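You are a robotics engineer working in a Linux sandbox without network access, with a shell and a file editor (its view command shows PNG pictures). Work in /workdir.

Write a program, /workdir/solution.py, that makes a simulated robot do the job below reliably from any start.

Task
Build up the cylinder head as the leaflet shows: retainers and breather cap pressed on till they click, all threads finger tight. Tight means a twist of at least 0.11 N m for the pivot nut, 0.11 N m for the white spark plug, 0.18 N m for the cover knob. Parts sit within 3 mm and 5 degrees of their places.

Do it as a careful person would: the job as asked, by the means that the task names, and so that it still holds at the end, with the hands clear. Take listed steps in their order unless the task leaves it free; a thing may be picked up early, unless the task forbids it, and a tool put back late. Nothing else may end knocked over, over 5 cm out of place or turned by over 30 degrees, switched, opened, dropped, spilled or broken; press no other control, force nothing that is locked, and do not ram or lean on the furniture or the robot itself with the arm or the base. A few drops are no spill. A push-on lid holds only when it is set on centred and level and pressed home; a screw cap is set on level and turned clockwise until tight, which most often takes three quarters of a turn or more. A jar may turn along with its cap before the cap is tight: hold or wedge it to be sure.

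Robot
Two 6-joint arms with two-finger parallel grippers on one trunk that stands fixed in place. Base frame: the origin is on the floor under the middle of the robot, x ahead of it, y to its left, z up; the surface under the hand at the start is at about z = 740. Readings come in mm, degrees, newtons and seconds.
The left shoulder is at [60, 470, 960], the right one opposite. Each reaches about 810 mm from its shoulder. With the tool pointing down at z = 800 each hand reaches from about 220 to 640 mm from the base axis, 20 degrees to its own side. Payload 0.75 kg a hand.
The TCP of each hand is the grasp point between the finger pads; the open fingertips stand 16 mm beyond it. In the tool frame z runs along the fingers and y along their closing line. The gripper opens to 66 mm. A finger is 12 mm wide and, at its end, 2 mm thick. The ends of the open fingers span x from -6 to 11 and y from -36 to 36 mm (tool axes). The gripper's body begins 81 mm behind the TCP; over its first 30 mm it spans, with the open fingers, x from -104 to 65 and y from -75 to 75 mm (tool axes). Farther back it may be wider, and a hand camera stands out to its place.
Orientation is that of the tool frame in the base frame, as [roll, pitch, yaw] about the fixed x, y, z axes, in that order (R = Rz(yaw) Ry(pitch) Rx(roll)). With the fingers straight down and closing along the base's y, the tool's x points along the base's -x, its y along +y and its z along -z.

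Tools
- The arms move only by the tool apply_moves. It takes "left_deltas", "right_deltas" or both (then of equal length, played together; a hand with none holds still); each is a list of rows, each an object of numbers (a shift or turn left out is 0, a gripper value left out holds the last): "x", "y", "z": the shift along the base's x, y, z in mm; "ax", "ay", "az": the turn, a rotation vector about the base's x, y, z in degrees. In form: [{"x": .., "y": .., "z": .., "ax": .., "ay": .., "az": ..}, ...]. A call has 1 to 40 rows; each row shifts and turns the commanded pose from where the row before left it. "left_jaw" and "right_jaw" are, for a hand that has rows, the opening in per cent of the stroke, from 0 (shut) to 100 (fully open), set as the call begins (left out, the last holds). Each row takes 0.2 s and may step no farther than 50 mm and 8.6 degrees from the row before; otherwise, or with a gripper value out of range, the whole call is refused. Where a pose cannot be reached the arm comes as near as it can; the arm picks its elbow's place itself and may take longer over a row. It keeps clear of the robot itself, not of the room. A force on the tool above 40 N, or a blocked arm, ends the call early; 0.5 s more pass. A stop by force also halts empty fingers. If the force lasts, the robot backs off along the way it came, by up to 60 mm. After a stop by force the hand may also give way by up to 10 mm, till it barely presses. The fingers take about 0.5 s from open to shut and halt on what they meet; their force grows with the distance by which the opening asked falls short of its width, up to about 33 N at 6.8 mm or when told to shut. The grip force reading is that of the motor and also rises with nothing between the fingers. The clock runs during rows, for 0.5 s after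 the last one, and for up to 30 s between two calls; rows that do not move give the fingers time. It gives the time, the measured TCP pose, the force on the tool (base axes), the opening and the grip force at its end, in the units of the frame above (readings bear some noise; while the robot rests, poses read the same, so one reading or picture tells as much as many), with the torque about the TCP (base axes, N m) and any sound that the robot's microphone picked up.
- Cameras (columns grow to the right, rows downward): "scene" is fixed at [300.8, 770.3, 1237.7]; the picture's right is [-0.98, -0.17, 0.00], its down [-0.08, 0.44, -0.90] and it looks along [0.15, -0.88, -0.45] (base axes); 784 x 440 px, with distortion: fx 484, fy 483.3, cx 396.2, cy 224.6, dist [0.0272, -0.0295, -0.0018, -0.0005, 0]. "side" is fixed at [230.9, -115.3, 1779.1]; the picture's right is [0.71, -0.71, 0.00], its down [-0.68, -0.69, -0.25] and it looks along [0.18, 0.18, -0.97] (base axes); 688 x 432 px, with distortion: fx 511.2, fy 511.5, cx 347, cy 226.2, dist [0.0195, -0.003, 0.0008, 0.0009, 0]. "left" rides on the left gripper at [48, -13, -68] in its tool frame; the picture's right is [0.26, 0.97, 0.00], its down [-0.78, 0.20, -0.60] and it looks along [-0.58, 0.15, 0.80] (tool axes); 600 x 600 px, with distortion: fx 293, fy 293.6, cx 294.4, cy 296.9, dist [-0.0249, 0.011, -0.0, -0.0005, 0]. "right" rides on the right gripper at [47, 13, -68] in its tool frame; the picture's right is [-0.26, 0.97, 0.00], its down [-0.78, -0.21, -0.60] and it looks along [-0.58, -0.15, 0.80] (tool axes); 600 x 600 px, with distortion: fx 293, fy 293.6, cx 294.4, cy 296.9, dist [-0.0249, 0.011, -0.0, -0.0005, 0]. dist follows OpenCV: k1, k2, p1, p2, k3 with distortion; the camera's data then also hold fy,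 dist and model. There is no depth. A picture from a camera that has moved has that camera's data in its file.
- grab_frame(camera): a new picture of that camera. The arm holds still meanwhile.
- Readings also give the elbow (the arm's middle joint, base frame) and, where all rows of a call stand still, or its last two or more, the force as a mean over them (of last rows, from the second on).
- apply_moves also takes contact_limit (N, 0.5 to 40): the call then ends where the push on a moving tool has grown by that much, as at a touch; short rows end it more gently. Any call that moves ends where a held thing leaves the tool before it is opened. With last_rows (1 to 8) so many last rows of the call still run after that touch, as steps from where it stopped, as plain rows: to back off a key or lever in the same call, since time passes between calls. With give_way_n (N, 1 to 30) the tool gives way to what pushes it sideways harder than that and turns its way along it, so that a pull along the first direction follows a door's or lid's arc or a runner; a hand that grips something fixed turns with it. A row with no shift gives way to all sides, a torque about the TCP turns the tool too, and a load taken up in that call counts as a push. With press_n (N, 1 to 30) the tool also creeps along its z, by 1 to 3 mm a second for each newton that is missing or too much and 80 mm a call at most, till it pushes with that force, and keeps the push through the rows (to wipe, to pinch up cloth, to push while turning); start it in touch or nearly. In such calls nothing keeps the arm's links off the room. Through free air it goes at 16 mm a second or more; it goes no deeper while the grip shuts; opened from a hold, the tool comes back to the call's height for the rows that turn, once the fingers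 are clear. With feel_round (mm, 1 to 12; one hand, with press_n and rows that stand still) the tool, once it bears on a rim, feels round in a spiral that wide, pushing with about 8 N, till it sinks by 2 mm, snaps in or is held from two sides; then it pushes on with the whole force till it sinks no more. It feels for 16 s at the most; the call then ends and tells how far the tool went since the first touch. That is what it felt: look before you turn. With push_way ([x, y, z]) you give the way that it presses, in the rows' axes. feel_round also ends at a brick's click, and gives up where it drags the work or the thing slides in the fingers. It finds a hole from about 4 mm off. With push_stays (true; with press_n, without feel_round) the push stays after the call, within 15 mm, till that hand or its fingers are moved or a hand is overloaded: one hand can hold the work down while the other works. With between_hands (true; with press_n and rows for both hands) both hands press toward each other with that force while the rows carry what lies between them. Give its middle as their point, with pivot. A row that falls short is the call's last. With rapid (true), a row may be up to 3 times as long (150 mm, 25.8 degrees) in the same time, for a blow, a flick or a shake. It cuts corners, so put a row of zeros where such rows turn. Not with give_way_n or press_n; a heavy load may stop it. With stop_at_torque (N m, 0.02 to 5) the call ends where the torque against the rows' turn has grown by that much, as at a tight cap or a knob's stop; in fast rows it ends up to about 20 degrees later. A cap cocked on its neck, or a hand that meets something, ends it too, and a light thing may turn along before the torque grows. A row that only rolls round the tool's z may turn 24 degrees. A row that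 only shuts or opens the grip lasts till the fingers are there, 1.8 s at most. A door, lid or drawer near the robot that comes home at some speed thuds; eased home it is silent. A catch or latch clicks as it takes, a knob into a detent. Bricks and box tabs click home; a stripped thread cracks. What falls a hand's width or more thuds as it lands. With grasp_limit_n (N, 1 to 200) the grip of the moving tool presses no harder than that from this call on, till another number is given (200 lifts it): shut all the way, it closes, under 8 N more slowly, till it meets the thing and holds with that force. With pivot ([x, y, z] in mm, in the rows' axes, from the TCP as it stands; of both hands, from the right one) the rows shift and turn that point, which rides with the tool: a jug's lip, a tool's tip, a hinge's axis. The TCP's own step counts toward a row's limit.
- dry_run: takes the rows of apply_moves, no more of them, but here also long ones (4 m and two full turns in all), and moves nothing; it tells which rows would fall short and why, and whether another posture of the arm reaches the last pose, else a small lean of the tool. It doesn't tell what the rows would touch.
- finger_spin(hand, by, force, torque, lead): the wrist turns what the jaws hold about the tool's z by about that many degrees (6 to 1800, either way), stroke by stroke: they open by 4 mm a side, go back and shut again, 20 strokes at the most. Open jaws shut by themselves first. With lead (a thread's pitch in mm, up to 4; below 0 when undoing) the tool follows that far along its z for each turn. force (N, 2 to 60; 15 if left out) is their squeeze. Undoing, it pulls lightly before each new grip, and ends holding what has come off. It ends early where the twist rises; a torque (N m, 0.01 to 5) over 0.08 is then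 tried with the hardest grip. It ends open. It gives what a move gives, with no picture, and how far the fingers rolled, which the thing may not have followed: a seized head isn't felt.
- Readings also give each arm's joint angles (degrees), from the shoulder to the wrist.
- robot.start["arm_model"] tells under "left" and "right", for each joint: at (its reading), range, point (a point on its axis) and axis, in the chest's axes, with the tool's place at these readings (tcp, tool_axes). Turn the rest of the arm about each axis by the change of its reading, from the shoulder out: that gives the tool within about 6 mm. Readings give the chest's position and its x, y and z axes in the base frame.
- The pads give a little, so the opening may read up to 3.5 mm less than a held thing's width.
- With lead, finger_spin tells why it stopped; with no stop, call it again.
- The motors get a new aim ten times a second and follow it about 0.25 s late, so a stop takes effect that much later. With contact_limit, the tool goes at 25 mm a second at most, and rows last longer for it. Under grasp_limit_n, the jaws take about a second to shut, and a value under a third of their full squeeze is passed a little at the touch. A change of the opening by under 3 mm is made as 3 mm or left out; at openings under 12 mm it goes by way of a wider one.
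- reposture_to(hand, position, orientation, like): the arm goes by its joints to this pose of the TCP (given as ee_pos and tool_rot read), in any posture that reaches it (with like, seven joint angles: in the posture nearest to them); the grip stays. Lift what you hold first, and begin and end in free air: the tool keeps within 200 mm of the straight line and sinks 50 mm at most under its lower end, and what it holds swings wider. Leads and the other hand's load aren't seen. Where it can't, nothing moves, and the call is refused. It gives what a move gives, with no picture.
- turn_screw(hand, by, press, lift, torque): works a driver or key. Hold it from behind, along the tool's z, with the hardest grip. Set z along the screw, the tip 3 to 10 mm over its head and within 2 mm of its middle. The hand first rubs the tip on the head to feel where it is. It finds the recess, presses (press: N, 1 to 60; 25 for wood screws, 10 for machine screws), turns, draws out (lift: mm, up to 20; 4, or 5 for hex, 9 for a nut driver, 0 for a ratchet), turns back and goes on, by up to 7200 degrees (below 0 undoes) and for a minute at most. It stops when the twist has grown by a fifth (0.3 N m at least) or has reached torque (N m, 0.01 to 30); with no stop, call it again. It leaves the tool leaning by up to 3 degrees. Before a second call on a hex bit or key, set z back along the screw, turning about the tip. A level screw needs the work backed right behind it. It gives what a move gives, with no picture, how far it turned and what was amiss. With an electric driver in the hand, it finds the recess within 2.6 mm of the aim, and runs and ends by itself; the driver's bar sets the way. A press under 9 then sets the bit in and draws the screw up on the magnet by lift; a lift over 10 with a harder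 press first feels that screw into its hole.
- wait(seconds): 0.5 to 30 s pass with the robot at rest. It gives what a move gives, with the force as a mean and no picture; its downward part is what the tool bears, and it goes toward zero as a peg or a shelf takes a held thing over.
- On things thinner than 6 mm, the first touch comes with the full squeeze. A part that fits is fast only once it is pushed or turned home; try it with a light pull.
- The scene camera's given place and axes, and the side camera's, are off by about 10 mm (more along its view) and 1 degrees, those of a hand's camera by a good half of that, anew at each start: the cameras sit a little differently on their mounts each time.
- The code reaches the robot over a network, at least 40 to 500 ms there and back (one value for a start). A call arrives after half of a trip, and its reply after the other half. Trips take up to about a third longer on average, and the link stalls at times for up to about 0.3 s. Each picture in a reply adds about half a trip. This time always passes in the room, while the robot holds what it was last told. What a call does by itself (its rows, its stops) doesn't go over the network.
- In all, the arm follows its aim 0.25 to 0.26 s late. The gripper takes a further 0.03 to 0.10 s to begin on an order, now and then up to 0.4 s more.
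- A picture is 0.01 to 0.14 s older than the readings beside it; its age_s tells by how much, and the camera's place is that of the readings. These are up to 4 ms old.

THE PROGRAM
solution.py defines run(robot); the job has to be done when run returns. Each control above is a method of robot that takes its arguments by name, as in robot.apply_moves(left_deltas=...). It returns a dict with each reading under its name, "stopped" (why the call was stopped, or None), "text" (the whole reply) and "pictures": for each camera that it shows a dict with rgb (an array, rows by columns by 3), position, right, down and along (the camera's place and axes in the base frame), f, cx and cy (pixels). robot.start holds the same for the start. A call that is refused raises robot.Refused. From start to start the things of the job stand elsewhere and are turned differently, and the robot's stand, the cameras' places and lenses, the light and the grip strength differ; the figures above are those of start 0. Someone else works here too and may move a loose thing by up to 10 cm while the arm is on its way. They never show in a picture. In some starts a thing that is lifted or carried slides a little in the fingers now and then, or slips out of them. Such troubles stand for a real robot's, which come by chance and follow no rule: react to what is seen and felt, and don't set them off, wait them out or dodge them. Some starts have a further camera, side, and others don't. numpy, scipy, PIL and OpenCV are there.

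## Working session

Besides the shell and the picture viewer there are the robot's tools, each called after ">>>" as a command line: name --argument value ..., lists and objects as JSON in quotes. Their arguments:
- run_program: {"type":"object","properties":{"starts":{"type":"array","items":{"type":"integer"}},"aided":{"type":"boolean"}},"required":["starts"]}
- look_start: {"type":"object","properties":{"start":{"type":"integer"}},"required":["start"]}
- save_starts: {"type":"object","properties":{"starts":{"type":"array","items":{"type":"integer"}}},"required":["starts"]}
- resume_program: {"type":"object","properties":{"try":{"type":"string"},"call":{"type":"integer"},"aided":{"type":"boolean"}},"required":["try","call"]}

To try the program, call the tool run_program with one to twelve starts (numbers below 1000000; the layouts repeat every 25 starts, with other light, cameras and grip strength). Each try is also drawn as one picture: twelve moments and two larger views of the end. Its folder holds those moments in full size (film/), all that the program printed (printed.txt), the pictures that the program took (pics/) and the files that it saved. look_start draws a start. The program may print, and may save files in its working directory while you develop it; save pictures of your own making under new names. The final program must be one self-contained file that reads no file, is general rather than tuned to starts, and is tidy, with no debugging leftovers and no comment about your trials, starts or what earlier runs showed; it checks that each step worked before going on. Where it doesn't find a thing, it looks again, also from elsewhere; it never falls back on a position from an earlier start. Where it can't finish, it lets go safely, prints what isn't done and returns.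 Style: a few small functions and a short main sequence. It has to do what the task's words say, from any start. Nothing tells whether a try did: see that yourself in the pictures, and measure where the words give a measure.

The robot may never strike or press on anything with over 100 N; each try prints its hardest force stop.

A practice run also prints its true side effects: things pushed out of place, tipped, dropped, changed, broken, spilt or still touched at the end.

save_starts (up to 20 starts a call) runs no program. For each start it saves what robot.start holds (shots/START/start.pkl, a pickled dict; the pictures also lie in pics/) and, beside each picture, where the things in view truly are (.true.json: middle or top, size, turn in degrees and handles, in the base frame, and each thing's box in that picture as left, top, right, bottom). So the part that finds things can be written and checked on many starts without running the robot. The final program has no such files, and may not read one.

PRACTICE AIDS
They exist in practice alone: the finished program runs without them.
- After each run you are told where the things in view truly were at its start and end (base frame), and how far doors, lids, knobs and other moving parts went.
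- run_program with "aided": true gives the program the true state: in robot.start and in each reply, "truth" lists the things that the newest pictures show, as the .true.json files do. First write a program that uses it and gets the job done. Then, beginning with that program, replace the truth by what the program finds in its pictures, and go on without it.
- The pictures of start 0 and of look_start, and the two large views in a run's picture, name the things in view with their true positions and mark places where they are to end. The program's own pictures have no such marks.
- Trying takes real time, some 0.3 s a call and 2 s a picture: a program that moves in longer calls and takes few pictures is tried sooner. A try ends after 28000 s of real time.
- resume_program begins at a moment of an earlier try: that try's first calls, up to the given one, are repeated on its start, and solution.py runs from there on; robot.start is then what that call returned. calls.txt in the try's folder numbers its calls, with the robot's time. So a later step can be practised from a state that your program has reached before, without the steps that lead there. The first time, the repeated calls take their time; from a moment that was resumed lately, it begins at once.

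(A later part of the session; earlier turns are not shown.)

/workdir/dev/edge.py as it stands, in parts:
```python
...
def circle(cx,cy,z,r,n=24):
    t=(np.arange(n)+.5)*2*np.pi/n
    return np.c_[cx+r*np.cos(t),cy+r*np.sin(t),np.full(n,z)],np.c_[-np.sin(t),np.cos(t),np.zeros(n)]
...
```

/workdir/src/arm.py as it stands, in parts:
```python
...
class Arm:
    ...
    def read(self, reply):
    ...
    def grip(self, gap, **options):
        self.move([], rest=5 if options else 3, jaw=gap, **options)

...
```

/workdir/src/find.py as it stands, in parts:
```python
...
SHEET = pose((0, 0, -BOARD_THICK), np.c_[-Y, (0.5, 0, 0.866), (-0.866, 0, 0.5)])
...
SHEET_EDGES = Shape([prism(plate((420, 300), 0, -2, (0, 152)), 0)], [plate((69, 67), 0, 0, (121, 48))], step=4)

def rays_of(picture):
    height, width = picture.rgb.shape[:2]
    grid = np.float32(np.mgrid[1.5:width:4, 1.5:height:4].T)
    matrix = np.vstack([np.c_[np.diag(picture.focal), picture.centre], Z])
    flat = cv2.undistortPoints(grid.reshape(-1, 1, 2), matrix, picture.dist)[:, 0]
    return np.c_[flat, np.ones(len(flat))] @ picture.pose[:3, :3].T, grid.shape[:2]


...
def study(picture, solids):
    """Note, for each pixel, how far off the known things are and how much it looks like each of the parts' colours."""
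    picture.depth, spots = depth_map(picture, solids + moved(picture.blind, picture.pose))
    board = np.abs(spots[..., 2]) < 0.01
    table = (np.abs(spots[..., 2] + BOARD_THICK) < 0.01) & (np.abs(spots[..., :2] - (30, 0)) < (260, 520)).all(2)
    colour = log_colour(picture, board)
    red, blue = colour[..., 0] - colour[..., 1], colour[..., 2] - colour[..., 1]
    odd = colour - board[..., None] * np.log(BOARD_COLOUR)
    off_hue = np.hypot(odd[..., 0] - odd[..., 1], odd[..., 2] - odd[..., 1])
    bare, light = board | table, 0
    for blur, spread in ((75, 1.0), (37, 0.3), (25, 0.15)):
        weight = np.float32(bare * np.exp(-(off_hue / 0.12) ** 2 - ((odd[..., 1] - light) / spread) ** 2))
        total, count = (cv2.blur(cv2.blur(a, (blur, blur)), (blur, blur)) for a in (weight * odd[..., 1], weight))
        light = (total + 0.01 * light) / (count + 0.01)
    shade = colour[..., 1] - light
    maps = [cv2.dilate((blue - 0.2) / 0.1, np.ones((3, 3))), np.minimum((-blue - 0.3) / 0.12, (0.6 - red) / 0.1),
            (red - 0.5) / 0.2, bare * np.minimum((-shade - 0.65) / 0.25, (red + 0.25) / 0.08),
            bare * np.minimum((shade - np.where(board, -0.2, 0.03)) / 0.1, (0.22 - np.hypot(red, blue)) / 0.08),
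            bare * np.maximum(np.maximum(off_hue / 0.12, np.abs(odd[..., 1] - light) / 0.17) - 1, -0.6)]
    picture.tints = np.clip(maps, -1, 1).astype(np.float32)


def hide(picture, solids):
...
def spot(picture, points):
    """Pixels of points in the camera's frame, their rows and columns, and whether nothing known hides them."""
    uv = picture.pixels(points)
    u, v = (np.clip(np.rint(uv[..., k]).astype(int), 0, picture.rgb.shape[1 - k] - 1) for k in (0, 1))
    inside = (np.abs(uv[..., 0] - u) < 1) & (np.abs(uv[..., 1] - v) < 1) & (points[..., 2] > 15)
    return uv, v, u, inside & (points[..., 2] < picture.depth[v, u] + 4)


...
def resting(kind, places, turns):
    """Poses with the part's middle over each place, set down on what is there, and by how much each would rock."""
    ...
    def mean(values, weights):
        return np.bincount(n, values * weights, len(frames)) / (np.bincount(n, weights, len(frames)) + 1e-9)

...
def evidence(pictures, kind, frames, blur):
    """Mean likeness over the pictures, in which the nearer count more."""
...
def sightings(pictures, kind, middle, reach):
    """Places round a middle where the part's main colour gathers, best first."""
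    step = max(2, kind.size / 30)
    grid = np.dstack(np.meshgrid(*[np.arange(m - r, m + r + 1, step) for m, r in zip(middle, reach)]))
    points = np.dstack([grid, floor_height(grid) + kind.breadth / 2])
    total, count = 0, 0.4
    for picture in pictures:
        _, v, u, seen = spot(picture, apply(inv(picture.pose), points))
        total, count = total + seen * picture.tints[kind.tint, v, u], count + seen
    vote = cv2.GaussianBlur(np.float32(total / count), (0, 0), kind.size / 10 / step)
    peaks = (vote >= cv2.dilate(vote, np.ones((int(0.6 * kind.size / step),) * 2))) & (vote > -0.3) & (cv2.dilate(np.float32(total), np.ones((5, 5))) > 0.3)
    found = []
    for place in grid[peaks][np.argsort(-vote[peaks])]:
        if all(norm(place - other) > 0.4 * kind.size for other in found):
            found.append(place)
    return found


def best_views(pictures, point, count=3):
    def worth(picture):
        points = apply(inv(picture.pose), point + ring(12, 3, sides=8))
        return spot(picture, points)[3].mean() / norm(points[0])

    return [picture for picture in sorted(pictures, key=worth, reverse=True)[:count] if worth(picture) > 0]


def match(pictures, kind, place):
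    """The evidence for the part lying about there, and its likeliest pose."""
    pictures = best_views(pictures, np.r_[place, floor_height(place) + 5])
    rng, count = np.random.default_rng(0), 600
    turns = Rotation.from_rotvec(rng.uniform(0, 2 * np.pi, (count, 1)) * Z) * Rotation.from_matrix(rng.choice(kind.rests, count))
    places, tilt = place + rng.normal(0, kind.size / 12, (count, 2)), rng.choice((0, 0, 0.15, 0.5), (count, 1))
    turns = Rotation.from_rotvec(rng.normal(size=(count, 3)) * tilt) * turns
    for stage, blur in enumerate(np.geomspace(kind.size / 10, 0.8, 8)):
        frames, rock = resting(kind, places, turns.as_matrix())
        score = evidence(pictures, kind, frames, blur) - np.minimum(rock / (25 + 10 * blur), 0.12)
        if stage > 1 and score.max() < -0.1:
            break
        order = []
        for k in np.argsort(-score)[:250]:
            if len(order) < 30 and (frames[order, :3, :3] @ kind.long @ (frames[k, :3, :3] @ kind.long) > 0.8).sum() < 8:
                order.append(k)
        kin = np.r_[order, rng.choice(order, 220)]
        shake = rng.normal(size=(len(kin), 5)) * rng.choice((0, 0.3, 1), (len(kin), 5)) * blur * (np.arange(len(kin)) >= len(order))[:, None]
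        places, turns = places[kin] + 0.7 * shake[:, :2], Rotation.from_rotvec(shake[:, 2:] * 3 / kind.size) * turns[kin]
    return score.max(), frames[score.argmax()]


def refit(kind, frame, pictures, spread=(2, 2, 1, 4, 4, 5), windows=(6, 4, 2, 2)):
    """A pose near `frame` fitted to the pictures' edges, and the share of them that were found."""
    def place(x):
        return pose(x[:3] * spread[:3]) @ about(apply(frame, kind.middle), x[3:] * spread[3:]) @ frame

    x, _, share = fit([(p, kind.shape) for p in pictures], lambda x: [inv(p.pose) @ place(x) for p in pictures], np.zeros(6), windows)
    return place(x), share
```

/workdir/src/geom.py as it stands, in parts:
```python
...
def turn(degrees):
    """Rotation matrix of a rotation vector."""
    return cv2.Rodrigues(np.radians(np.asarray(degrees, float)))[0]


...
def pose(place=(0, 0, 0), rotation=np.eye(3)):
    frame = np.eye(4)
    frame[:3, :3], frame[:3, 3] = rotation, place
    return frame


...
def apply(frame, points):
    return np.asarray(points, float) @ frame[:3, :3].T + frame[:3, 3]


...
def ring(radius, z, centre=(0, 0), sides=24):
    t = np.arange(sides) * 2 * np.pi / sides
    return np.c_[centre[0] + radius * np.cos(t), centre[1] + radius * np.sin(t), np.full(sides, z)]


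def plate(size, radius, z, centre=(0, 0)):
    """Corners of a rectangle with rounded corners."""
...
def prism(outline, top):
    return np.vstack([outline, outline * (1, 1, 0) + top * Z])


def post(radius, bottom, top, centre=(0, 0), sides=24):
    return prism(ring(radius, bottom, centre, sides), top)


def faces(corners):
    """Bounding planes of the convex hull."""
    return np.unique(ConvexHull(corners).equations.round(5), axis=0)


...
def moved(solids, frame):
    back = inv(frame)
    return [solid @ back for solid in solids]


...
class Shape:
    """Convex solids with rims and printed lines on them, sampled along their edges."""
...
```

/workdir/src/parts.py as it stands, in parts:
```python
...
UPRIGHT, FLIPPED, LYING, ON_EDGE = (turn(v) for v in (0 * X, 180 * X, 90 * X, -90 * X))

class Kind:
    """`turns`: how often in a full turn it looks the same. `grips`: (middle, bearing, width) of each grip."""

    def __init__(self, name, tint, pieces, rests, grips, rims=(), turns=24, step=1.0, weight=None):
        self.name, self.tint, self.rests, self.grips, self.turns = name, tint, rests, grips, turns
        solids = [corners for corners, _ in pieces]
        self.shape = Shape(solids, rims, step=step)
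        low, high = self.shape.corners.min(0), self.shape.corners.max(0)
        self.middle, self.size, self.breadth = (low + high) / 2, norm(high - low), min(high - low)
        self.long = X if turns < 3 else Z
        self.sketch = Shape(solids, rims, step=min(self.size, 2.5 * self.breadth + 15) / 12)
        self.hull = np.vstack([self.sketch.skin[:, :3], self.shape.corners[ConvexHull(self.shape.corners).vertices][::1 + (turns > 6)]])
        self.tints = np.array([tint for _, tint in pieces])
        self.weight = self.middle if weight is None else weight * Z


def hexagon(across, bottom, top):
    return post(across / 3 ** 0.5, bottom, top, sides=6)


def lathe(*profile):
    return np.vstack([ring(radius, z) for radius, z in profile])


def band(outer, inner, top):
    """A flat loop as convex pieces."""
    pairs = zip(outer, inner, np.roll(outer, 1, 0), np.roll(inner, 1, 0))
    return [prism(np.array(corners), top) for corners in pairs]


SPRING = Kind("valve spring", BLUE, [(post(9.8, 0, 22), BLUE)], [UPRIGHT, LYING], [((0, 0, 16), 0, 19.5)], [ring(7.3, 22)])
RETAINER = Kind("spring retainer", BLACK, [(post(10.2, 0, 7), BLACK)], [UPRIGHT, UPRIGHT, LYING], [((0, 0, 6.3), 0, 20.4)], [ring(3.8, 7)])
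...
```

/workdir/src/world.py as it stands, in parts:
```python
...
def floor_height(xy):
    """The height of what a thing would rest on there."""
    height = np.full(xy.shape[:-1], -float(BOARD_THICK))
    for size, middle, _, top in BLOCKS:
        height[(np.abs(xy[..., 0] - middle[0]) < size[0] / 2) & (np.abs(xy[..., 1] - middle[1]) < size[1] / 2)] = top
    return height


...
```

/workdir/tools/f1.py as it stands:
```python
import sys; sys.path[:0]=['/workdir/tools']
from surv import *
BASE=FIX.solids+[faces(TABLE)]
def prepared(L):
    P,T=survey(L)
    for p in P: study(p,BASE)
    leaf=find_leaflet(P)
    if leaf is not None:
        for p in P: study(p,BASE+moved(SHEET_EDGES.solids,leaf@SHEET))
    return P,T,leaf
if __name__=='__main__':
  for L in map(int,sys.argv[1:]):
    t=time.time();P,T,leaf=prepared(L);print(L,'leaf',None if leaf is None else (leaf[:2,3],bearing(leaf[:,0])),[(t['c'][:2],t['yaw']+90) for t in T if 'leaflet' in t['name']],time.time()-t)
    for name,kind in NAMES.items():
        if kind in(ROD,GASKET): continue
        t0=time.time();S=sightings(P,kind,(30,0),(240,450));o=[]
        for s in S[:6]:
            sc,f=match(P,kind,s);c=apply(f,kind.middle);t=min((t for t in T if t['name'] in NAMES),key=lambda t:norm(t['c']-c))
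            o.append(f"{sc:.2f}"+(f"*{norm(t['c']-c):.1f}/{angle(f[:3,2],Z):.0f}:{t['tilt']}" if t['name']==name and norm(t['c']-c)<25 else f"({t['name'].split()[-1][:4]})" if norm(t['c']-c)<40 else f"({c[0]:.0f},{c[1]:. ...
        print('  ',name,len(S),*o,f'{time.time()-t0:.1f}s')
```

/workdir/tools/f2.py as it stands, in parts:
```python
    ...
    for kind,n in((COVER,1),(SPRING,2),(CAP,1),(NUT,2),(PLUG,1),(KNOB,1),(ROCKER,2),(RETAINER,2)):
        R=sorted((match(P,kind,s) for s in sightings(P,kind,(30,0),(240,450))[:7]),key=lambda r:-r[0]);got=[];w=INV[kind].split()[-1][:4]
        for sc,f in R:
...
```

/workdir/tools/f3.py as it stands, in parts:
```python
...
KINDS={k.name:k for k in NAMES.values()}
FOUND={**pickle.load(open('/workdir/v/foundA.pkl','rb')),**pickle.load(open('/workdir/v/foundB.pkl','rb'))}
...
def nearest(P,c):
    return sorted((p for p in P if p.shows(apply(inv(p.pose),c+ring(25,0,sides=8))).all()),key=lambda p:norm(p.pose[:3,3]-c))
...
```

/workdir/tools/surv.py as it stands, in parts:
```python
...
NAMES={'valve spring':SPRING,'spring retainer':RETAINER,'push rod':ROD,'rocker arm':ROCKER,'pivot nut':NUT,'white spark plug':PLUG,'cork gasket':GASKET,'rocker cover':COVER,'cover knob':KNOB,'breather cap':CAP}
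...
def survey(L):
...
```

View /workdir/v/b.png

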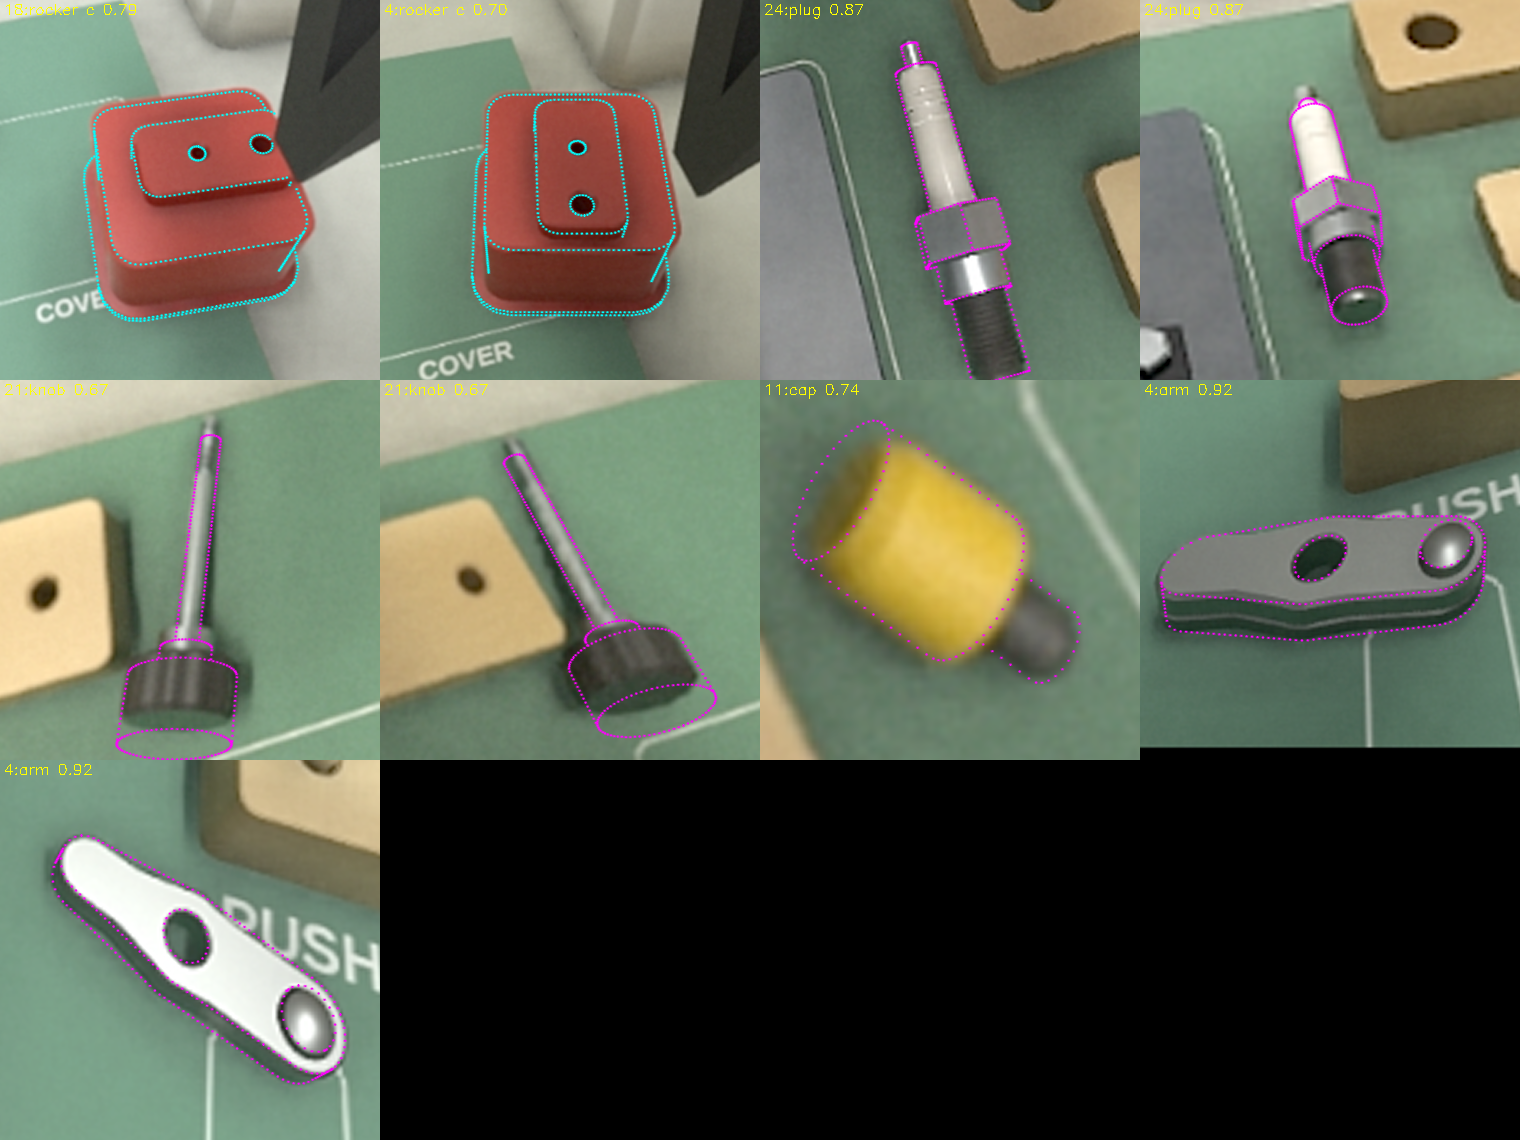

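```bash
cd /workdir; cat > tools/f4.py <<'EOF'
import sys; sys.path[:0]=['/workdir/tools']
from f3 import *
class K: pass
def mk(solids,rims=(),step=1.2):
    k=K();k.shape=Shape(solids,rims,step=step);k.middle=(k.shape.corners.min(0)+k.shape.corners.max(0))/2;return k
M={
'knob':(dict(r0=2.6,z1=59,r1=6,z2=64,r2=13.3,top=76),lambda r0,z1,r1,z2,r2,top:mk([post(r0,0,z1),post(r1,z1,z2),post(r2,z2,top)])),
'cap':(dict(r0=4.3,z1=9,r1=8.9,z2=22,r2=7,rb=3.5),lambda r0,z1,r1,z2,r2,rb:mk([lathe((rb,0),(r0,1.5),(r0,z1)),lathe((r1,z1),(r1,z2),(r2,24))],step=.8)),
'plug':(dict(r0=7,z0=1,z1=18,r1=8.5,z2=26,h=20.8,z3=36,r3=6.2,r4=5.5,z4=70,r5=2.5),lambda r0,z0,z1,r1,z2,h,z3,r3,r4,z4,r5:mk([post(r0,z0,z1),post(r1,z1,z2),hexagon(h,z2,z3),lathe((r3,z3),(r4,z4)),post(r5,z4,77)])),
'rocker c':(dict(f=4,fr=18,a=84,b=80,r=12,z=58,c=64,d=35,rr=8,o=6,hx=28,h0=3.5,h1=4.7),lambda f,fr,a,b,r,z,c,d,rr,o,hx,h0,h1:mk([prism(plate((98,94),fr,0),f),prism(plate((a,b),r,f),z),prism(plate((c,d),rr,z,(o,0)),65)],[ring(h0,65),ring(h1,65,(hx,0))],2.5)),
'arm':(dict(x0=-22,r0=6,x1=24,r1=7.3,rh=8.7,w=11,t=10,rd=5.3,ri=4.5),lambda x0,r0,x1,r1,rh,w,t,rd,ri:mk([prism(np.vstack([ring(r0,0,(x0,0)),ring(r1,0,(x1,0))]),t),prism(np.vstack([ring(rh,0),ring(5.5,0,(-w,0)),ring(5.5,0,(w,0))]),t),lathe((rd,t),(rd*.75,t+2.2),(1.5,13.3))+24*X],[ring(ri,t),ring(rd,t,(24,0))])),
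'nut':(dict(h=13,f=2,rf=8,ri=4.3,top=13),lambda h,f,rf,ri,top:mk([hexagon(h,f,top),post(rf,0,f)],[ring(ri,top)],.7)),
'retainer':(dict(r=10.2,t=7,ri=3.8),lambda r,t,ri:mk([post(r,0,t)],[ring(ri,t)])),
'spring':(dict(r=9.8,t=22,ri=7.3),lambda r,t,ri:mk([post(r,0,t)],[ring(ri,t)])),
}
for n in sys.argv[1:]:
    par,build=M[n];par=dict(par);k=build(**par);I=[]
    for L,(F,_) in FOUND.items():
        for name,f,sc,ok,t in F:
            if n in name and ok and (n!='spring' or 'valve' in name):
                P,_=survey(L);c=apply(f,KINDS[name].middle);N=nearest(P,c)[:2]
                if not N: continue
                if t['tilt']==0 and n!='spring': f=pose(np.r_[c[:2],t['foot_top_z'][0]-750],turn((t['yaw']+90)*Z))@pose(-k.middle*(1,1,0))
                else: f=pose(t['c'],f[:3,:3])@pose(-k.middle)
                I.append([norm(N[0].pose[:3,3]-c),f,N,t['tilt']==0])
    I=sorted(I,key=lambda e:e[0])[:14]
    def cost(k,s):
        tot=0
        for _,f,N,_ in I:
            for p in N:
                _,uv,al,pr=p.outline(k.shape,inv(p.pose)@f)
                if len(uv): o,w=p.crossings(uv,al,pr,4);tot+=(w*np.exp(-.5*(o/s)**2)).max(1).mean()
        return -tot/sum(len(e[2]) for e in I)
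    for rnd,st in enumerate((1.5,1,.8,.6,.4,.3,.2)):
        sh=[]
        for e in I: e[1],s=refit(k,e[1],e[2],(1,1,.1,.1,.1,4) if e[3] else (1,1,1,3,3,3),(4,2,2));sh.append(s)
        for key in par:
            c=[]
            for d in(-st,0,st): c.append(cost(build(**{**par,key:par[key]+d}),.6+st*.7))
            cur=c[0]-2*c[1]+c[2];par[key]+=np.clip(st*(c[0]-c[2])/2/cur,-st,st) if cur>0 else st*(np.argmin(c)-1)
        k=build(**par)
    print(n,len(I),np.mean(sh).round(2),{a:round(float(b),1) for a,b in par.items()},flush=True)
EOF
export OMP_NUM_THREADS=1 OPENBLAS_NUM_THREADS=1; (timeout 550 python3 tools/f4.py "rocker c" cap nut retainer > v/fa.txt 2>&1 & timeout 550 python3 tools/f4.py  plug arm spring knob > v/fb.txt 2>&1; wait); cat v/fa.txt v/fb.txt
```

```text
rocker c 14 0.95 {'f': 1.1, 'fr': 17.6, 'a': 87.1, 'b': 82.2, 'r': 11.7, 'z': 53.5, 'c': 65.1, 'd': 35.5, 'rr': 8.5, 'o': 6.5, 'hx': 28.0, 'h0': 3.2, 'h1': 4.6}
cap 14 0.9 {'r0': 4.2, 'z1': 9.3, 'r1': 8.7, 'z2': 20.8, 'r2': 6.6, 'rb': 3.3}
nut 14 0.94 {'h': 13.8, 'f': 0.8, 'rf': 8.4, 'ri': 4.3, 'top': 12.3}
retainer 14 0.93 {'r': 10.2, 't': 6.5, 'ri': 4.1}
plug 14 0.84 {'r0': 6.6, 'z0': 1.3, 'z1': 17.5, 'r1': 9.3, 'z2': 25.4, 'h': 20.9, 'z3': 35.3, 'r3': 6.0, 'r4': 5.3, 'z4': 69.5, 'r5': 1.4}
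arm 14 0.96 {'x0': -21.7, 'r0': 5.3, 'x1': 23.3, 'r1': 7.8, 'rh': 8.4, 'w': 12.0, 't': 10.0, 'rd': 5.5, 'ri': 4.5}
spring 14 0.99 {'r': 9.3, 't': 20.3, 'ri': 7.5}
knob 1 0.85 {'r0': 1.5, 'z1': 59.4, 'r1': 3.1, 'z2': 65.4, 'r2': 13.4, 'top': 75.9}
```

```bash
cd /workdir
python3 - <<'EOF'
s=open('/workdir/src/parts.py').read()
s=s[:s.index('class Kind')]+'''class Kind:
    """`pieces`: (corners, colour) of its convex pieces, the most telling first. `rests`: how it may come to lie.

    `grips`: (middle, bearing, width) of each grip. `turns`: how often in a full turn it looks the same.
    """

    def __init__(self, name, pieces, rests, grips, rims=(), turns=24, step=1.0, weight=None):
        self.name, self.rests, self.grips, self.turns = name, rests, grips, turns
        solids, self.tints = [corners for corners, _ in pieces], np.array([tint for _, tint in pieces])
        self.shape = Shape(solids, rims, step=step)
        low, high = self.shape.corners.min(0), self.shape.corners.max(0)
        self.middle, self.size, self.breadth = (low + high) / 2, norm(high - low), min(high - low)
        self.mark, self.mark_size = solids[0].mean(0), np.median(np.ptp(solids[0], axis=0))
        self.long = X if turns < 3 else Z
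        self.sketch = Shape(solids, rims, step=min(self.size, 2.5 * self.breadth + 15) / 12)
        self.hull = np.vstack([self.sketch.skin[:, :3], self.shape.corners[ConvexHull(self.shape.corners).vertices][::1 + (turns > 6)]])
        self.weight = self.middle if weight is None else weight * Z


'''+s[s.index('def hexagon'):s.index('SPRING =')]+'''SPRING = Kind("valve spring", [(post(9.5, 0, 21), BLUE)], [UPRIGHT, LYING], [((0, 0, 16), 0, 19.5)], [ring(7.5, 21), ring(7.5, 0)[::-1]])
RETAINER = Kind("spring retainer", [(post(10.2, 0, 6.7), BLACK)], [UPRIGHT, UPRIGHT, LYING], [((0, 0, 6.3), 0, 20.4)],
                [ring(4.1, 6.7), ring(4.1, 0)[::-1]])
ROD = Kind("push rod", [(lathe((1, 0), (2.6, 0.8), (3.5, 2.5), (3.5, 91.5), (2.6, 93.2), (1, 94)), STEEL)], [LYING], [((0, 0, 85), 0, 7)])
ROCKER = Kind("rocker arm", [(prism(np.vstack([ring(5.4, 0, (-21.8, 0)), ring(7.7, 0, (23.5, 0))]), 10), STEEL),
                             (prism(np.vstack([ring(8.5, 0), ring(5, 0, (-12, 0), 4), ring(5, 0, (12, 0), 4)]), 10), STEEL),
                             (lathe((5.5, 10), (4.1, 12.2), (1.5, 13.3)) + 24 * X, STEEL)],
              [UPRIGHT, UPRIGHT, LYING, ON_EDGE, FLIPPED], [((9, 0, 6.5), heading, 16.6) for heading in (0, 180)],
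              [ring(4.5, 10), ring(4.5, 0)[::-1], ring(5.6, 10, (24, 0))], turns=1)
NUT = Kind("pivot nut", [(hexagon(13.6, 1.2, 12.6), YELLOW), (post(8.3, 0, 1.2), YELLOW)], [UPRIGHT, FLIPPED, LYING],
           [((0, 0, 8.5), 0, 13)], [ring(4.3, 12.6), ring(4.3, 0)[::-1]], turns=6)
PLUG = Kind("spark plug", [(post(6.7, 1, 17.5), BLACK), (post(9.2, 17.5, 25.4), STEEL), (hexagon(20.9, 25.4, 35.3), STEEL),
                           (lathe((6, 35.3), (5.4, 69.5)), WHITE), (post(2, 69.5, 77), STEEL)],
            [LYING], [((0, 0, 46), 0, 12.4)], turns=6, weight=28)
GASKET = Kind("gasket", [(piece, YELLOW) for piece in band(plate((98, 94), 18, 0), plate((80, 76), 9, 0), 4)], [UPRIGHT],
              [((x, y, 6.3), heading, 9) for x in range(-28, 29, 14) for y in (-42.5, 42.5) for heading in (0, 180)], turns=2, step=2)
COVER = Kind("rocker cover", [(prism(plate((87, 82.2), 11.7, 3), 53.5), RED), (prism(plate((98, 94), 17.6, 0), 3), RED),
                              (prism(plate((65, 35.5), 8.5, 53.5, (6.5, 0)), 65), RED)], [UPRIGHT],
             [((0, 0, 60), heading, 35) for heading in (0, 180)], [ring(3.2, 65), ring(4.6, 65, (28, 0))], turns=1, step=2)
KNOB = Kind("cover knob", [(post(13.3, 65, 76), BLACK), (post(6, 59.5, 65), STEEL), (post(2.6, 0, 59.5), STEEL)],
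            [LYING], [((0, 0, 70), 0, 26)], weight=50)
CAP = Kind("breather cap", [(lathe((8.8, 9.3), (8.8, 21.3), (6.6, 24)), YELLOW), (lathe((3.3, 0), (4.2, 1.5), (4.2, 9.3)), BLACK)],
           [LYING, LYING, FLIPPED], [((0, 0, 17), 0, 18)], weight=16)
'''
open('/workdir/src/parts.py','w').write(s)
s=open('/workdir/src/find.py').read()
s=s.replace('''    step = max(2, kind.size / 30)''','''    step = max(2, kind.mark_size / 12)''')
s=s.replace("picture.tints[kind.tint, v, u]","picture.tints[kind.tints[0], v, u]")
s=s.replace("(0, 0), kind.size / 10 / step)","(0, 0), kind.mark_size / 4 / step)")
s=s.replace("np.ones((int(0.6 * kind.size / step),) * 2))","np.ones((7, 7)))")
s=s.replace("> 0.4 * kind.size for","> kind.size / 4 + 6 for")
s=s.replace('''    places, tilt = place + rng.normal(0, kind.size / 12, (count, 2)), rng.choice((0, 0, 0.15, 0.5), (count, 1))
    turns = Rotation.from_rotvec(rng.normal(size=(count, 3)) * tilt) * turns
''','''    turns = Rotation.from_rotvec(rng.normal(size=(count, 3)) * rng.choice((0, 0, 0.15, 0.5), (count, 1))) * turns
    places = place + turns.apply(kind.middle - kind.mark)[:, :2] + rng.normal(0, kind.mark_size / 5, (count, 2))
''')
s=s.replace("np.minimum((-shade - 0.65) / 0.25, (red + 0.25) / 0.08)","np.minimum((-shade - 0.65) / 0.25, (0.28 - np.abs(red - 0.03)) / 0.08)")
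s=s.replace('''    picture.tints = np.clip(maps, -1, 1).astype(np.float32)
''','''    picture.tints = np.clip(maps, -1, 1).astype(np.float32)
    picture.tints[:WHITE, picture.rgb.min(2) > 235] = 0
''')
s=s.replace("def rays_of","STAND = np.vstack([apply(SHEET, SHEET_EDGES.corners), plate((1, 420), 0, -BOARD_THICK, (190, 0))])\n\n\ndef rays_of").replace("step=4)\n\n\nSTAND","step=4)\nSTAND")
open('/workdir/src/find.py','w').write(s)
s=open('/workdir/tools/f1.py').read().replace("moved(SHEET_EDGES.solids,leaf@SHEET)","moved([faces(STAND)],leaf)");open('/workdir/tools/f1.py','w').write(s)
s=open('/workdir/tools/f2.py').read().replace("(30,0),(240,450)","(20,0),(230,450)");open('/workdir/tools/f2.py','w').write(s)
EOF
cat > tools/fall.sh <<'EOF'
export OMP_NUM_THREADS=1 OPENBLAS_NUM_THREADS=1; cd /workdir; (python3 tools/f2.py A 0 1 2 3 4 5 6 7 8 9 10 11 > v/fa.txt 2>&1 &  python3 tools/f2.py B 13 15 16 17 18 19 20 21 22 23 24 > v/fb.txt 2>&1; wait); cat v/fa.txt v/fb.txt | sed 's/leaf \[[^]]*\]//'
EOF
bash tools/fall.sh
```

```text
0  cove 0.47?1.2/0:0/y-180 | spri 0.53 0.41 | cap 0.42 [0.41] | nut 0.47 0.18 [0.01] | plug 0.13 [0.05] | knob 0.29 [0.11] | arm 0.43?2.9/95:0/y177 0.39?5.8/109:0/y-175 [0.22] | reta 0.49 0.28 [0.25] 19s
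1  cove 0.34 | spri 0.57 0.55 | cap 0.45 [0.23] | nut 0.44?1.4/180:0 0.36 [-0.01] | plug 0.36 [0.14] | knob 0.14?3.1/74:71 [-0.01] | arm 0.33?1.9/16:0/y175 0.20XX(-170,-1) [0.14] | reta 0.51 0.42 [0.11] 25s
2  cove 0.42 | spri 0.59 0.54 [-0.12] | cap 0.46XX(nut) [0.43!!] | nut 0.48 0.33XX(cap) [0.04] | plug 0.17 [-0.06] | knob 0.25?3.4/72:71 [0.05] | arm 0.40?5.2/92:0/y-0 0.35?6.2/91:0/y-176 [0.31] | reta 0.53 0.50 [-0.04] 25s
3  cove 0.40 | spri 0.59 0.52 [-0.22] | cap 0.30 [0.25] | nut 0.47 0.42 [0.04] | plug 0.23 [0.04] | knob 0.31 [-0.06] | arm 0.59 0.34XX(250,223) [0.32] | reta 0.51 0.48 [0.38] 28s
4  cove 0.50 | spri 0.58 0.55 [-0.21] | cap 0.51XX(nut) [0.40!!] | nut 0.36XX(cap) 0.35 [0.00] | plug 0.25 [0.03] | knob 0.35?3.2/99:105 [-0.14] | arm 0.69 0.66 [0.24] | reta 0.51 0.32 [0.18] 23s
5  cove 0.42 | spri 0.58 0.55 [-0.13] | cap 0.39 [0.25] | nut 0.53 0.47 [0.02] | plug 0.17 [0.12] | knob 0.24 [0.09] | arm 0.66 0.64 [0.38] | reta 0.38 0.27XX(237,-210) [0.26!!] 25s
6  cove 0.44 | spri 0.63 0.53 [-0.16] | cap 0.44XX(nut) [0.35!!] | nut 0.44 0.38XX(cap) [0.03] | plug 0.29 [-0.05] | knob 0.32 [-0.10] | arm 0.57?1.9/176:0/y-2 0.31?5.3/101:0/y-179 [0.27] | reta 0.50 0.35 [0.26] 26s
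7  cove 0.29?3.2/4:9/y-1 | spri 0.54 0.47 | cap 0.35 [0.32] | nut 0.51 0.49 [0.06] | plug 0.31 [0.11] | knob 0.12XX(-47,183) [0.10!!] | arm 0.63 0.36XX(100,-410) [0.33!!] | reta 0.47 0.18XX(knob) [0.09] 25s
8  cove 0.47 | spri 0.57 0.51 | cap 0.45 [0.20] | nut 0.41 0.18 [0.10] | plug 0.40 [0.00] | knob 0.38 [-0.11] | arm 0.47 0.38XX(-171,9) [0.24!!] | reta 0.41 0.28 [0.16] 24s
9  cove 0.39?1.0/1:0/y-179 | spri 0.59 0.53 | cap 0.35 [0.33] | nut 0.53 0.40 [0.03] | plug 0.25 [-0.06] | knob 0.12?3.8/80:80 [-0.05] | arm 0.55 0.50?2.7/176:0/y2 [0.31] | reta 0.51 0.38 [0.11] 24s
10  cove 0.35 | spri 0.60 0.40 | cap 0.46XX(nut) [0.39!!] | nut 0.39XX(cap) 0.28 [-0.05] | plug 0.02XX(knob) [-0.03] | knob 0.03XX(-29,192) [-0.11] | arm 0.70 0.49 [0.36] | reta 0.32 0.27 [0.12] 22s
11  cove 0.46?1.4/0:0/y-179 | spri 0.60 0.47 [-0.29] | cap 0.47 [0.26] | nut 0.46?0.7/177:0 0.41 [0.01] | plug 0.22 [0.07] | knob 0.11 [-0.03] | arm 0.59?1.9/177:0/y-1 0.51 [0.36] | reta 0.42 0.22XX(257,-210) [0.21!!] 25s
13  cove 0.47 | spri 0.56 0.55 [-0.23] | cap 0.42 [0.29] | nut 0.48 0.41 [0.04] | plug 0.29 [-0.02] | knob 0.23 [0.07] | arm 0.71 0.35XX(knob) [0.35] | reta 0.51 0.36 [0.17] 20s
15  cove 0.44 | spri 0.56 0.55 | cap 0.31 [0.31] | nut 0.47 0.15?1.5/178:0 [0.02] | plug 0.30 [0.14] | knob 0.24XX(74,29) [-0.07] | arm 0.44?4.6/116:0/y-177 0.28XX(spri) [0.13!!] | reta 0.38 0.30 [0.08] 24s
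16  cove 0.36 | spri 0.56 0.55 [-0.07] | cap 0.39 [0.22] | nut 0.46 0.41 [-0.02] | plug 0.26 [0.11] | knob 0.15XX(251,237) [0.15!!] | arm 0.57 0.33XX(spri) [0.21!!] | reta 0.53XX(259,273) 0.43 [0.41!!] 27s
17  cove 0.37 | spri 0.57 0.30 [0.10] | cap 0.34 [0.16] | nut 0.43 0.26 [0.03] | plug 0.26 [0.04] | knob 0.17 [-0.07] | arm 0.57 0.22XX(-171,1) [0.19!!] | reta 0.47 0.38 [0.13] 27s
18  cove 0.44 | spri 0.58 0.57 [-0.05] | cap 0.40 [0.21] | nut 0.48 0.39 [0.10] | plug 0.33 [0.06] | knob 0.41 [-0.08] | arm 0.56?1.8/176:0/y-2 0.44 [0.35] | reta 0.49 0.29XX(145,34) [0.29!!] 24s
19  cove 0.40 | spri 0.61 0.53 | cap 0.41XX(nut) [0.40] | nut 0.48 0.35XX(cap) [0.01] | plug 0.21 [-0.01] | knob 0.22 [0.11] | arm 0.64 0.28XX(220,-404) [0.27!!] | reta 0.52 0.38 [0.23] 25s
20  cove 0.39?1.3/0:0/y179 | spri 0.60 0.54 [-0.10] | cap 0.39 [0.27] | nut 0.54 0.53 [0.01] | plug -0.01 [-0.09] | knob 0.21 [0.06] | arm 0.68 0.65 [0.24!!] | reta 0.52 0.48 [0.34] 25s
21  cove 0.41 | spri 0.48 0.23 | cap 0.37 [0.09] | nut 0.42 0.24 [0.02] | plug 0.27 [-0.05] | knob 0.32 [-0.02] | arm 0.71 0.52 [0.24] | reta 0.31 0.31 [-0.01] 25s
22  cove 0.44 | spri 0.62 0.58 [-0.22] | cap 0.38 [0.26] | nut 0.53 0.27 [0.02] | plug 0.07XX(arm) [-0.05] | knob 0.23 [-0.09] | arm 0.22XX(248,303) 0.18?5.6/167:0/y-5 [0.13] | reta 0.42 0.36 [-0.01] 24s
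23  cove 0.33 | spri 0.56 0.52 [-0.24] | cap 0.30 [0.25] | nut 0.48 0.27 [0.06] | plug 0.22 [0.00] | knob 0.32 [0.11] | arm 0.60 0.40 [0.36] | reta 0.46 0.27 [0.00] 25s
24  cove 0.50 | spri 0.63 0.43 [-0.10] | cap 0.51 [0.32] | nut 0.51 0.35?0.6/166:90 [0.09] | plug 0.41 [0.05] | knob 0.19 [0.09] | arm 0.35XX(249,-225) 0.31?3.7/89:0/y3 [0.31] | reta 0.55 0.52 [0.30] 23s
```

```bash
cd /workdir; python3 - <<'EOF'
s=open('/workdir/src/find.py').read()
old=s[s.index('def match('):s.index('def refit(')]
new='''def climb(pictures, kind, places, turns, blurs, keep):
    """Random hill climbing from each of these poses, of which fewer go on at each stage."""
    rng = np.random.default_rng(0)
    for blur, count in zip(blurs, keep):
        tries = max(5, 200 // len(places))
        kin = np.repeat(np.arange(len(places)), tries)
        shake = blur * rng.normal(size=(len(kin), 5)) * rng.choice((0, 0.3, 1), (len(kin), 5))
        shake[::tries] = 0
        places, turns = places[kin] + 0.7 * shake[:, :2], Rotation.from_rotvec(shake[:, 2:] * 3 / kind.size) * turns[kin]
        frames, rock = resting(kind, places, turns.as_matrix())
        score = evidence(pictures, kind, frames, blur) - np.minimum(rock / (25 + 10 * blur), 0.12)
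        best = score.reshape(-1, tries).argmax(1) + np.arange(0, len(kin), tries)
        best = best[np.argsort(-score[best])[:count]]
        places, turns = places[best], turns[best]
    return score[best[0]], frames[best[0]]


def match(pictures, kind, place):
    """The evidence for the part lying about there, and its likeliest pose."""
    pictures = best_views(pictures, np.r_[place, floor_height(place) + 5])
    leans = (0, 0.35, -0.35) if np.ptp(floor_height(place + ring(kind.size / 2, 0)[:, :2])) else (0,)
    turns = Rotation.from_matrix([turn(yaw * Z) @ turn(np.degrees(lean) * np.cross(Z, rest @ kind.long) + 0) @ rest
                                  for rest in kind.rests for lean in leans for yaw in range(0, 360, 20)])
    places = place + turns.apply(kind.middle - kind.mark)[:, :2]
    score, frame = climb(pictures, kind, places, turns, np.geomspace(kind.size / 10, 1, 6), (40, 24, 12, 6, 3, 1))
    return compare(pictures, kind, frame) if score > -0.1 else (score, frame)


def compare(pictures, kind, frame):
    """The likeliest of a pose and those that look much like it: end for end, or rolled over."""
    rolls = [turn(roll * kind.long) for roll in range(0, 360, 90)] if kind.turns < 3 else [turn(roll * Z) for roll in range(0, 360 // kind.turns, 20)]
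    turns = Rotation.from_matrix([frame[:3, :3] @ turn(flip * Y) @ roll for flip in (0, 180) for roll in rolls])
    places = np.tile(apply(frame, kind.middle)[:2], (len(turns), 1))
    return climb(pictures, kind, places, turns, (2, 1.4, 1, 0.6), (4, 3, 2, 1))


'''
s=s.replace(old,new)
open('/workdir/src/find.py','w').write(s)
s=open('/workdir/src/parts.py').read()
s=s.replace("[UPRIGHT, UPRIGHT, LYING]","[UPRIGHT, LYING]").replace("[UPRIGHT, UPRIGHT, LYING, ON_EDGE, FLIPPED]","[UPRIGHT, LYING, ON_EDGE]").replace("[LYING, LYING, FLIPPED]","[LYING, FLIPPED]")
open('/workdir/src/parts.py','w').write(s)
EOF
bash tools/fall.sh
```

```text
0  cove 0.50 | spri 0.59 0.46 | cap 0.44XX(nut) [0.41!!] | nut 0.28?2.6/168:0 0.22XX(cap) [0.16!!] | plug 0.12 [-0.00] | knob 0.34 [-0.03] | arm 0.60 0.34XX(arm) [0.27!!] | reta 0.53 0.30 [0.26] 24s
1  cove 0.41 | spri 0.61 0.57 | cap 0.44 [0.26] | nut 0.41?1.5/173:0 0.34?2.3/16:43 [0.03] | plug 0.35 [0.15] | knob 0.23 [-0.05] | arm 0.63 0.21XX(-169,3) [0.16!!] | reta 0.55 0.46 [0.04] 24s
2  cove 0.42 | spri 0.59?2.8/165:0 0.59 [-0.28] | cap 0.45XX(nut) [0.44] | nut 0.47 0.31XX(cap) [0.01] | plug 0.15 [-0.07] | knob 0.25 [-0.01] | arm 0.70 0.37XX(arm) [0.31!!] | reta 0.56 0.52 [-0.04] 25s
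3  cove 0.40 | spri 0.58 0.58 [-0.28] | cap 0.31 [0.22] | nut 0.47 0.42 [-0.00] | plug 0.22 [0.09] | knob 0.30 [-0.07] | arm 0.59 0.33XX(250,223) [0.23] | reta 0.55 0.52 [0.33] 26s
4  cove 0.51 | spri 0.62 0.58 [-0.31] | cap 0.53XX(nut) [0.39!!] | nut 0.36XX(cap) 0.33 [0.01] | plug 0.22 [0.01] | knob 0.34?3.6/98:105 [-0.23] | arm 0.71 0.70 [0.23] | reta 0.57 0.31 [0.23] 24s
5  cove 0.48 | spri 0.61 0.55 [-0.27] | cap 0.38 [0.25] | nut 0.52 0.47 [-0.02] | plug 0.17 [0.00] | knob 0.22 [-0.04] | arm 0.69 0.64 [0.39] | reta 0.36 0.26XX(229,-209) [0.25!!] 25s
6  cove 0.46 | spri 0.64 0.54 [-0.21] | cap 0.46XX(nut) [0.35!!] | nut 0.47 0.37XX(cap) [0.06] | plug 0.28 [-0.02] | knob 0.30 [-0.17] | arm 0.75 0.69 [0.27] | reta 0.55 0.36 [0.25] 26s
7  cove 0.25?4.4/0:9/y179 | spri 0.56 0.47 | cap 0.32 [0.32] | nut 0.49 0.49 [0.03] | plug 0.32 [0.12] | knob 0.11XX(reta) [0.10!!] | arm 0.33?2.2/132:0/y-4 0.30XX(97,-410) [0.29] | reta 0.51 0.19XX(knob) [0.12] 22s
8  cove 0.43 | spri 0.58 0.50 | cap 0.45 [0.26] | nut 0.39 0.16 [0.06] | plug 0.40 [0.00] | knob 0.41 [-0.16] | arm 0.46 0.39XX(-172,8) [0.26!!] | reta 0.42 0.31 [0.21] 24s
9  cove 0.46 | spri 0.56 0.54 | cap 0.34XX(nut) [0.34!!] | nut 0.39 0.36XX(cap) [-0.02] | plug 0.28 [-0.10] | knob 0.16 [-0.07] | arm 0.62 0.57 [0.23] | reta 0.54 0.40 [0.08] 22s
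10  cove 0.49 | spri 0.62 0.40 | cap 0.43XX(nut) [0.38!!] | nut 0.35XX(cap) 0.28 [-0.08] | plug 0.01XX(arm) [-0.00] | knob 0.14XX(195,-37) [-0.16] | arm 0.71 0.31?7.6/113:0/y-174 [0.23] | reta 0.31 0.30 [0.09] 22s
11  cove 0.54 | spri 0.60 0.48 [-0.39] | cap 0.46 [0.19] | nut 0.45 0.39?1.6/171:0 [-0.00] | plug 0.25 [-0.00] | knob 0.14 [-0.10] | arm 0.66 0.42 [0.36] | reta 0.49 0.29XX(229,-210) [0.27] 24s
13  cove 0.47 | spri 0.56 0.56 [-0.29] | cap 0.41 [0.29] | nut 0.48 0.40 [0.01] | plug 0.25?3.1/90:90 [-0.02] | knob 0.17?14.1/70:80 [0.02] | arm 0.79 0.32XX(237,248) [0.25] | reta 0.53 0.40 [0.27] 24s
15  cove 0.52 | spri 0.58 0.55 | cap 0.32 [0.30] | nut 0.45 0.20 [0.02] | plug 0.32 [0.16] | knob 0.23XX(74,28) [-0.11] | arm 0.53 0.27XX(spri) [0.16!!] | reta 0.47 0.32 [0.21] 25s
16  cove 0.43 | spri 0.58 0.55 [-0.28] | cap 0.38 [0.20] | nut 0.43 0.41 [-0.04] | plug 0.26 [0.08] | knob 0.20?3.8/72:71 [0.19] | arm 0.58?1.4/163:0/y1 0.32?1.5/104:20/y-1 [0.31] | reta 0.51XX(249,273) 0.47 [0.46!!] 26s
17  cove 0.45 | spri 0.56 0.29 [-0.03] | cap 0.36 [0.17] | nut 0.42 0.27 [-0.01] | plug 0.27 [-0.01] | knob 0.13 [-0.14] | arm 0.55 0.25XX(-168,2) [0.20!!] | reta 0.53 0.41 [0.03] 25s
18  cove 0.31?1.9/0:0/y-90 | spri 0.59 0.57 [-0.30] | cap 0.40 [0.21] | nut 0.48 0.39 [0.03] | plug 0.33 [0.05] | knob 0.35?4.8/98:100 [-0.10] | arm 0.58 0.44?3.4/90:90 [0.34] | reta 0.48 0.30XX(knob) [0.27!!] 25s
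19  cove 0.49 | spri 0.60 0.56 | cap 0.42XX(nut) [0.40!!] | nut 0.48 0.34XX(cap) [-0.01] | plug 0.21 [-0.09] | knob 0.18 [0.10] | arm 0.62 0.27XX(211,-405) [0.24] | reta 0.51 0.40 [0.25] 25s
20  cove 0.42 | spri 0.63 0.49 [-0.14] | cap 0.40 [0.26] | nut 0.52 0.51 [0.01] | plug 0.08 [-0.09] | knob 0.20 [-0.11] | arm 0.67 0.67 [0.22!!] | reta 0.56 0.56 [0.35] 24s
21  cove 0.47 | spri 0.54 0.22 | cap 0.37 [0.04] | nut 0.41 0.26 [0.00] | plug 0.30 [-0.04] | knob 0.32 [-0.05] | arm 0.70 0.54 [0.25] | reta 0.38 0.32 [0.04] 23s
22  cove 0.48 | spri 0.67 0.59 [-0.34] | cap 0.38 [0.28] | nut 0.52 0.26 [-0.01] | plug 0.04XX(arm) [-0.09] | knob 0.22 [-0.13] | arm 0.20XX(249,303) 0.18XX(-169,1) [0.12!!] | reta 0.42 0.05?6.2/89:0 [0.03] 24s
23  cove 0.30 | spri 0.57 0.52 [-0.32] | cap 0.33?8.1/15:90 [0.26] | nut 0.50 0.28 [-0.04] | plug 0.21 [0.00] | knob 0.30 [-0.11] | arm 0.61 0.30?2.9/150:90 [0.24] | reta 0.55 0.31 [0.00] 24s
24  cove 0.38 | spri 0.67 0.42 [-0.23] | cap 0.50 [0.37] | nut 0.50 0.39 [-0.01] | plug 0.41 [0.17] | knob 0.22 [0.08] | arm 0.46XX(247,-220) 0.44?2.1/176:0/y-1 [0.38] | reta 0.64 0.55 [0.29] 23s
```

```bash
cd /workdir; cat > tools/f5.py <<'EOF'
import sys; sys.path[:0]=['/workdir/tools']
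from f1 import *
ims=[]
for a in sys.argv[1:]:
    L,n=a.split(':');P,T,leaf=prepared(int(L));name=[k for k in NAMES if n in k][0];kind=NAMES[name]
    grid=np.dstack(np.meshgrid(np.arange(280,-210,-1.),np.arange(450,-450,-1.),indexing='ij'));pts=np.dstack([grid,floor_height(grid)+kind.breadth/2]);tot,cnt,col=0,.4,0
    for p in P:
        _,v,u,seen=spot(p,apply(inv(p.pose),pts));tot=tot+seen*p.tints[kind.tints[0],v,u];cnt=cnt+seen;col=col+seen[...,None]*p.rgb[v,u,::-1].astype(float)
    im=cv2.cvtColor(np.uint8(127+127*tot/cnt),cv2.COLOR_GRAY2BGR);c=np.uint8(np.clip(col/np.maximum(cnt-.4,.1)[...,None],0,255))
    for k,s in enumerate(sightings(P,kind,(20,0),(230,450))[:12]): cv2.putText(im,str(k),(int(450-s[1]),int(280-s[0])),0,.5,(0,0,255),2)
    for t in T:
        if t['name']==name: cv2.circle(im,(int(450-t['c'][1]),int(280-t['c'][0])),30,(0,255,0))
    ims.append(np.hstack([c,im]))
cv2.imwrite('/workdir/v/b.png',cv2.resize(np.vstack(ims),None,fx=.85,fy=.85,interpolation=cv2.INTER_AREA))
EOF
python3 tools/f5.py 22:arm 1:arm 10:plug
```

```text
(no output)
```

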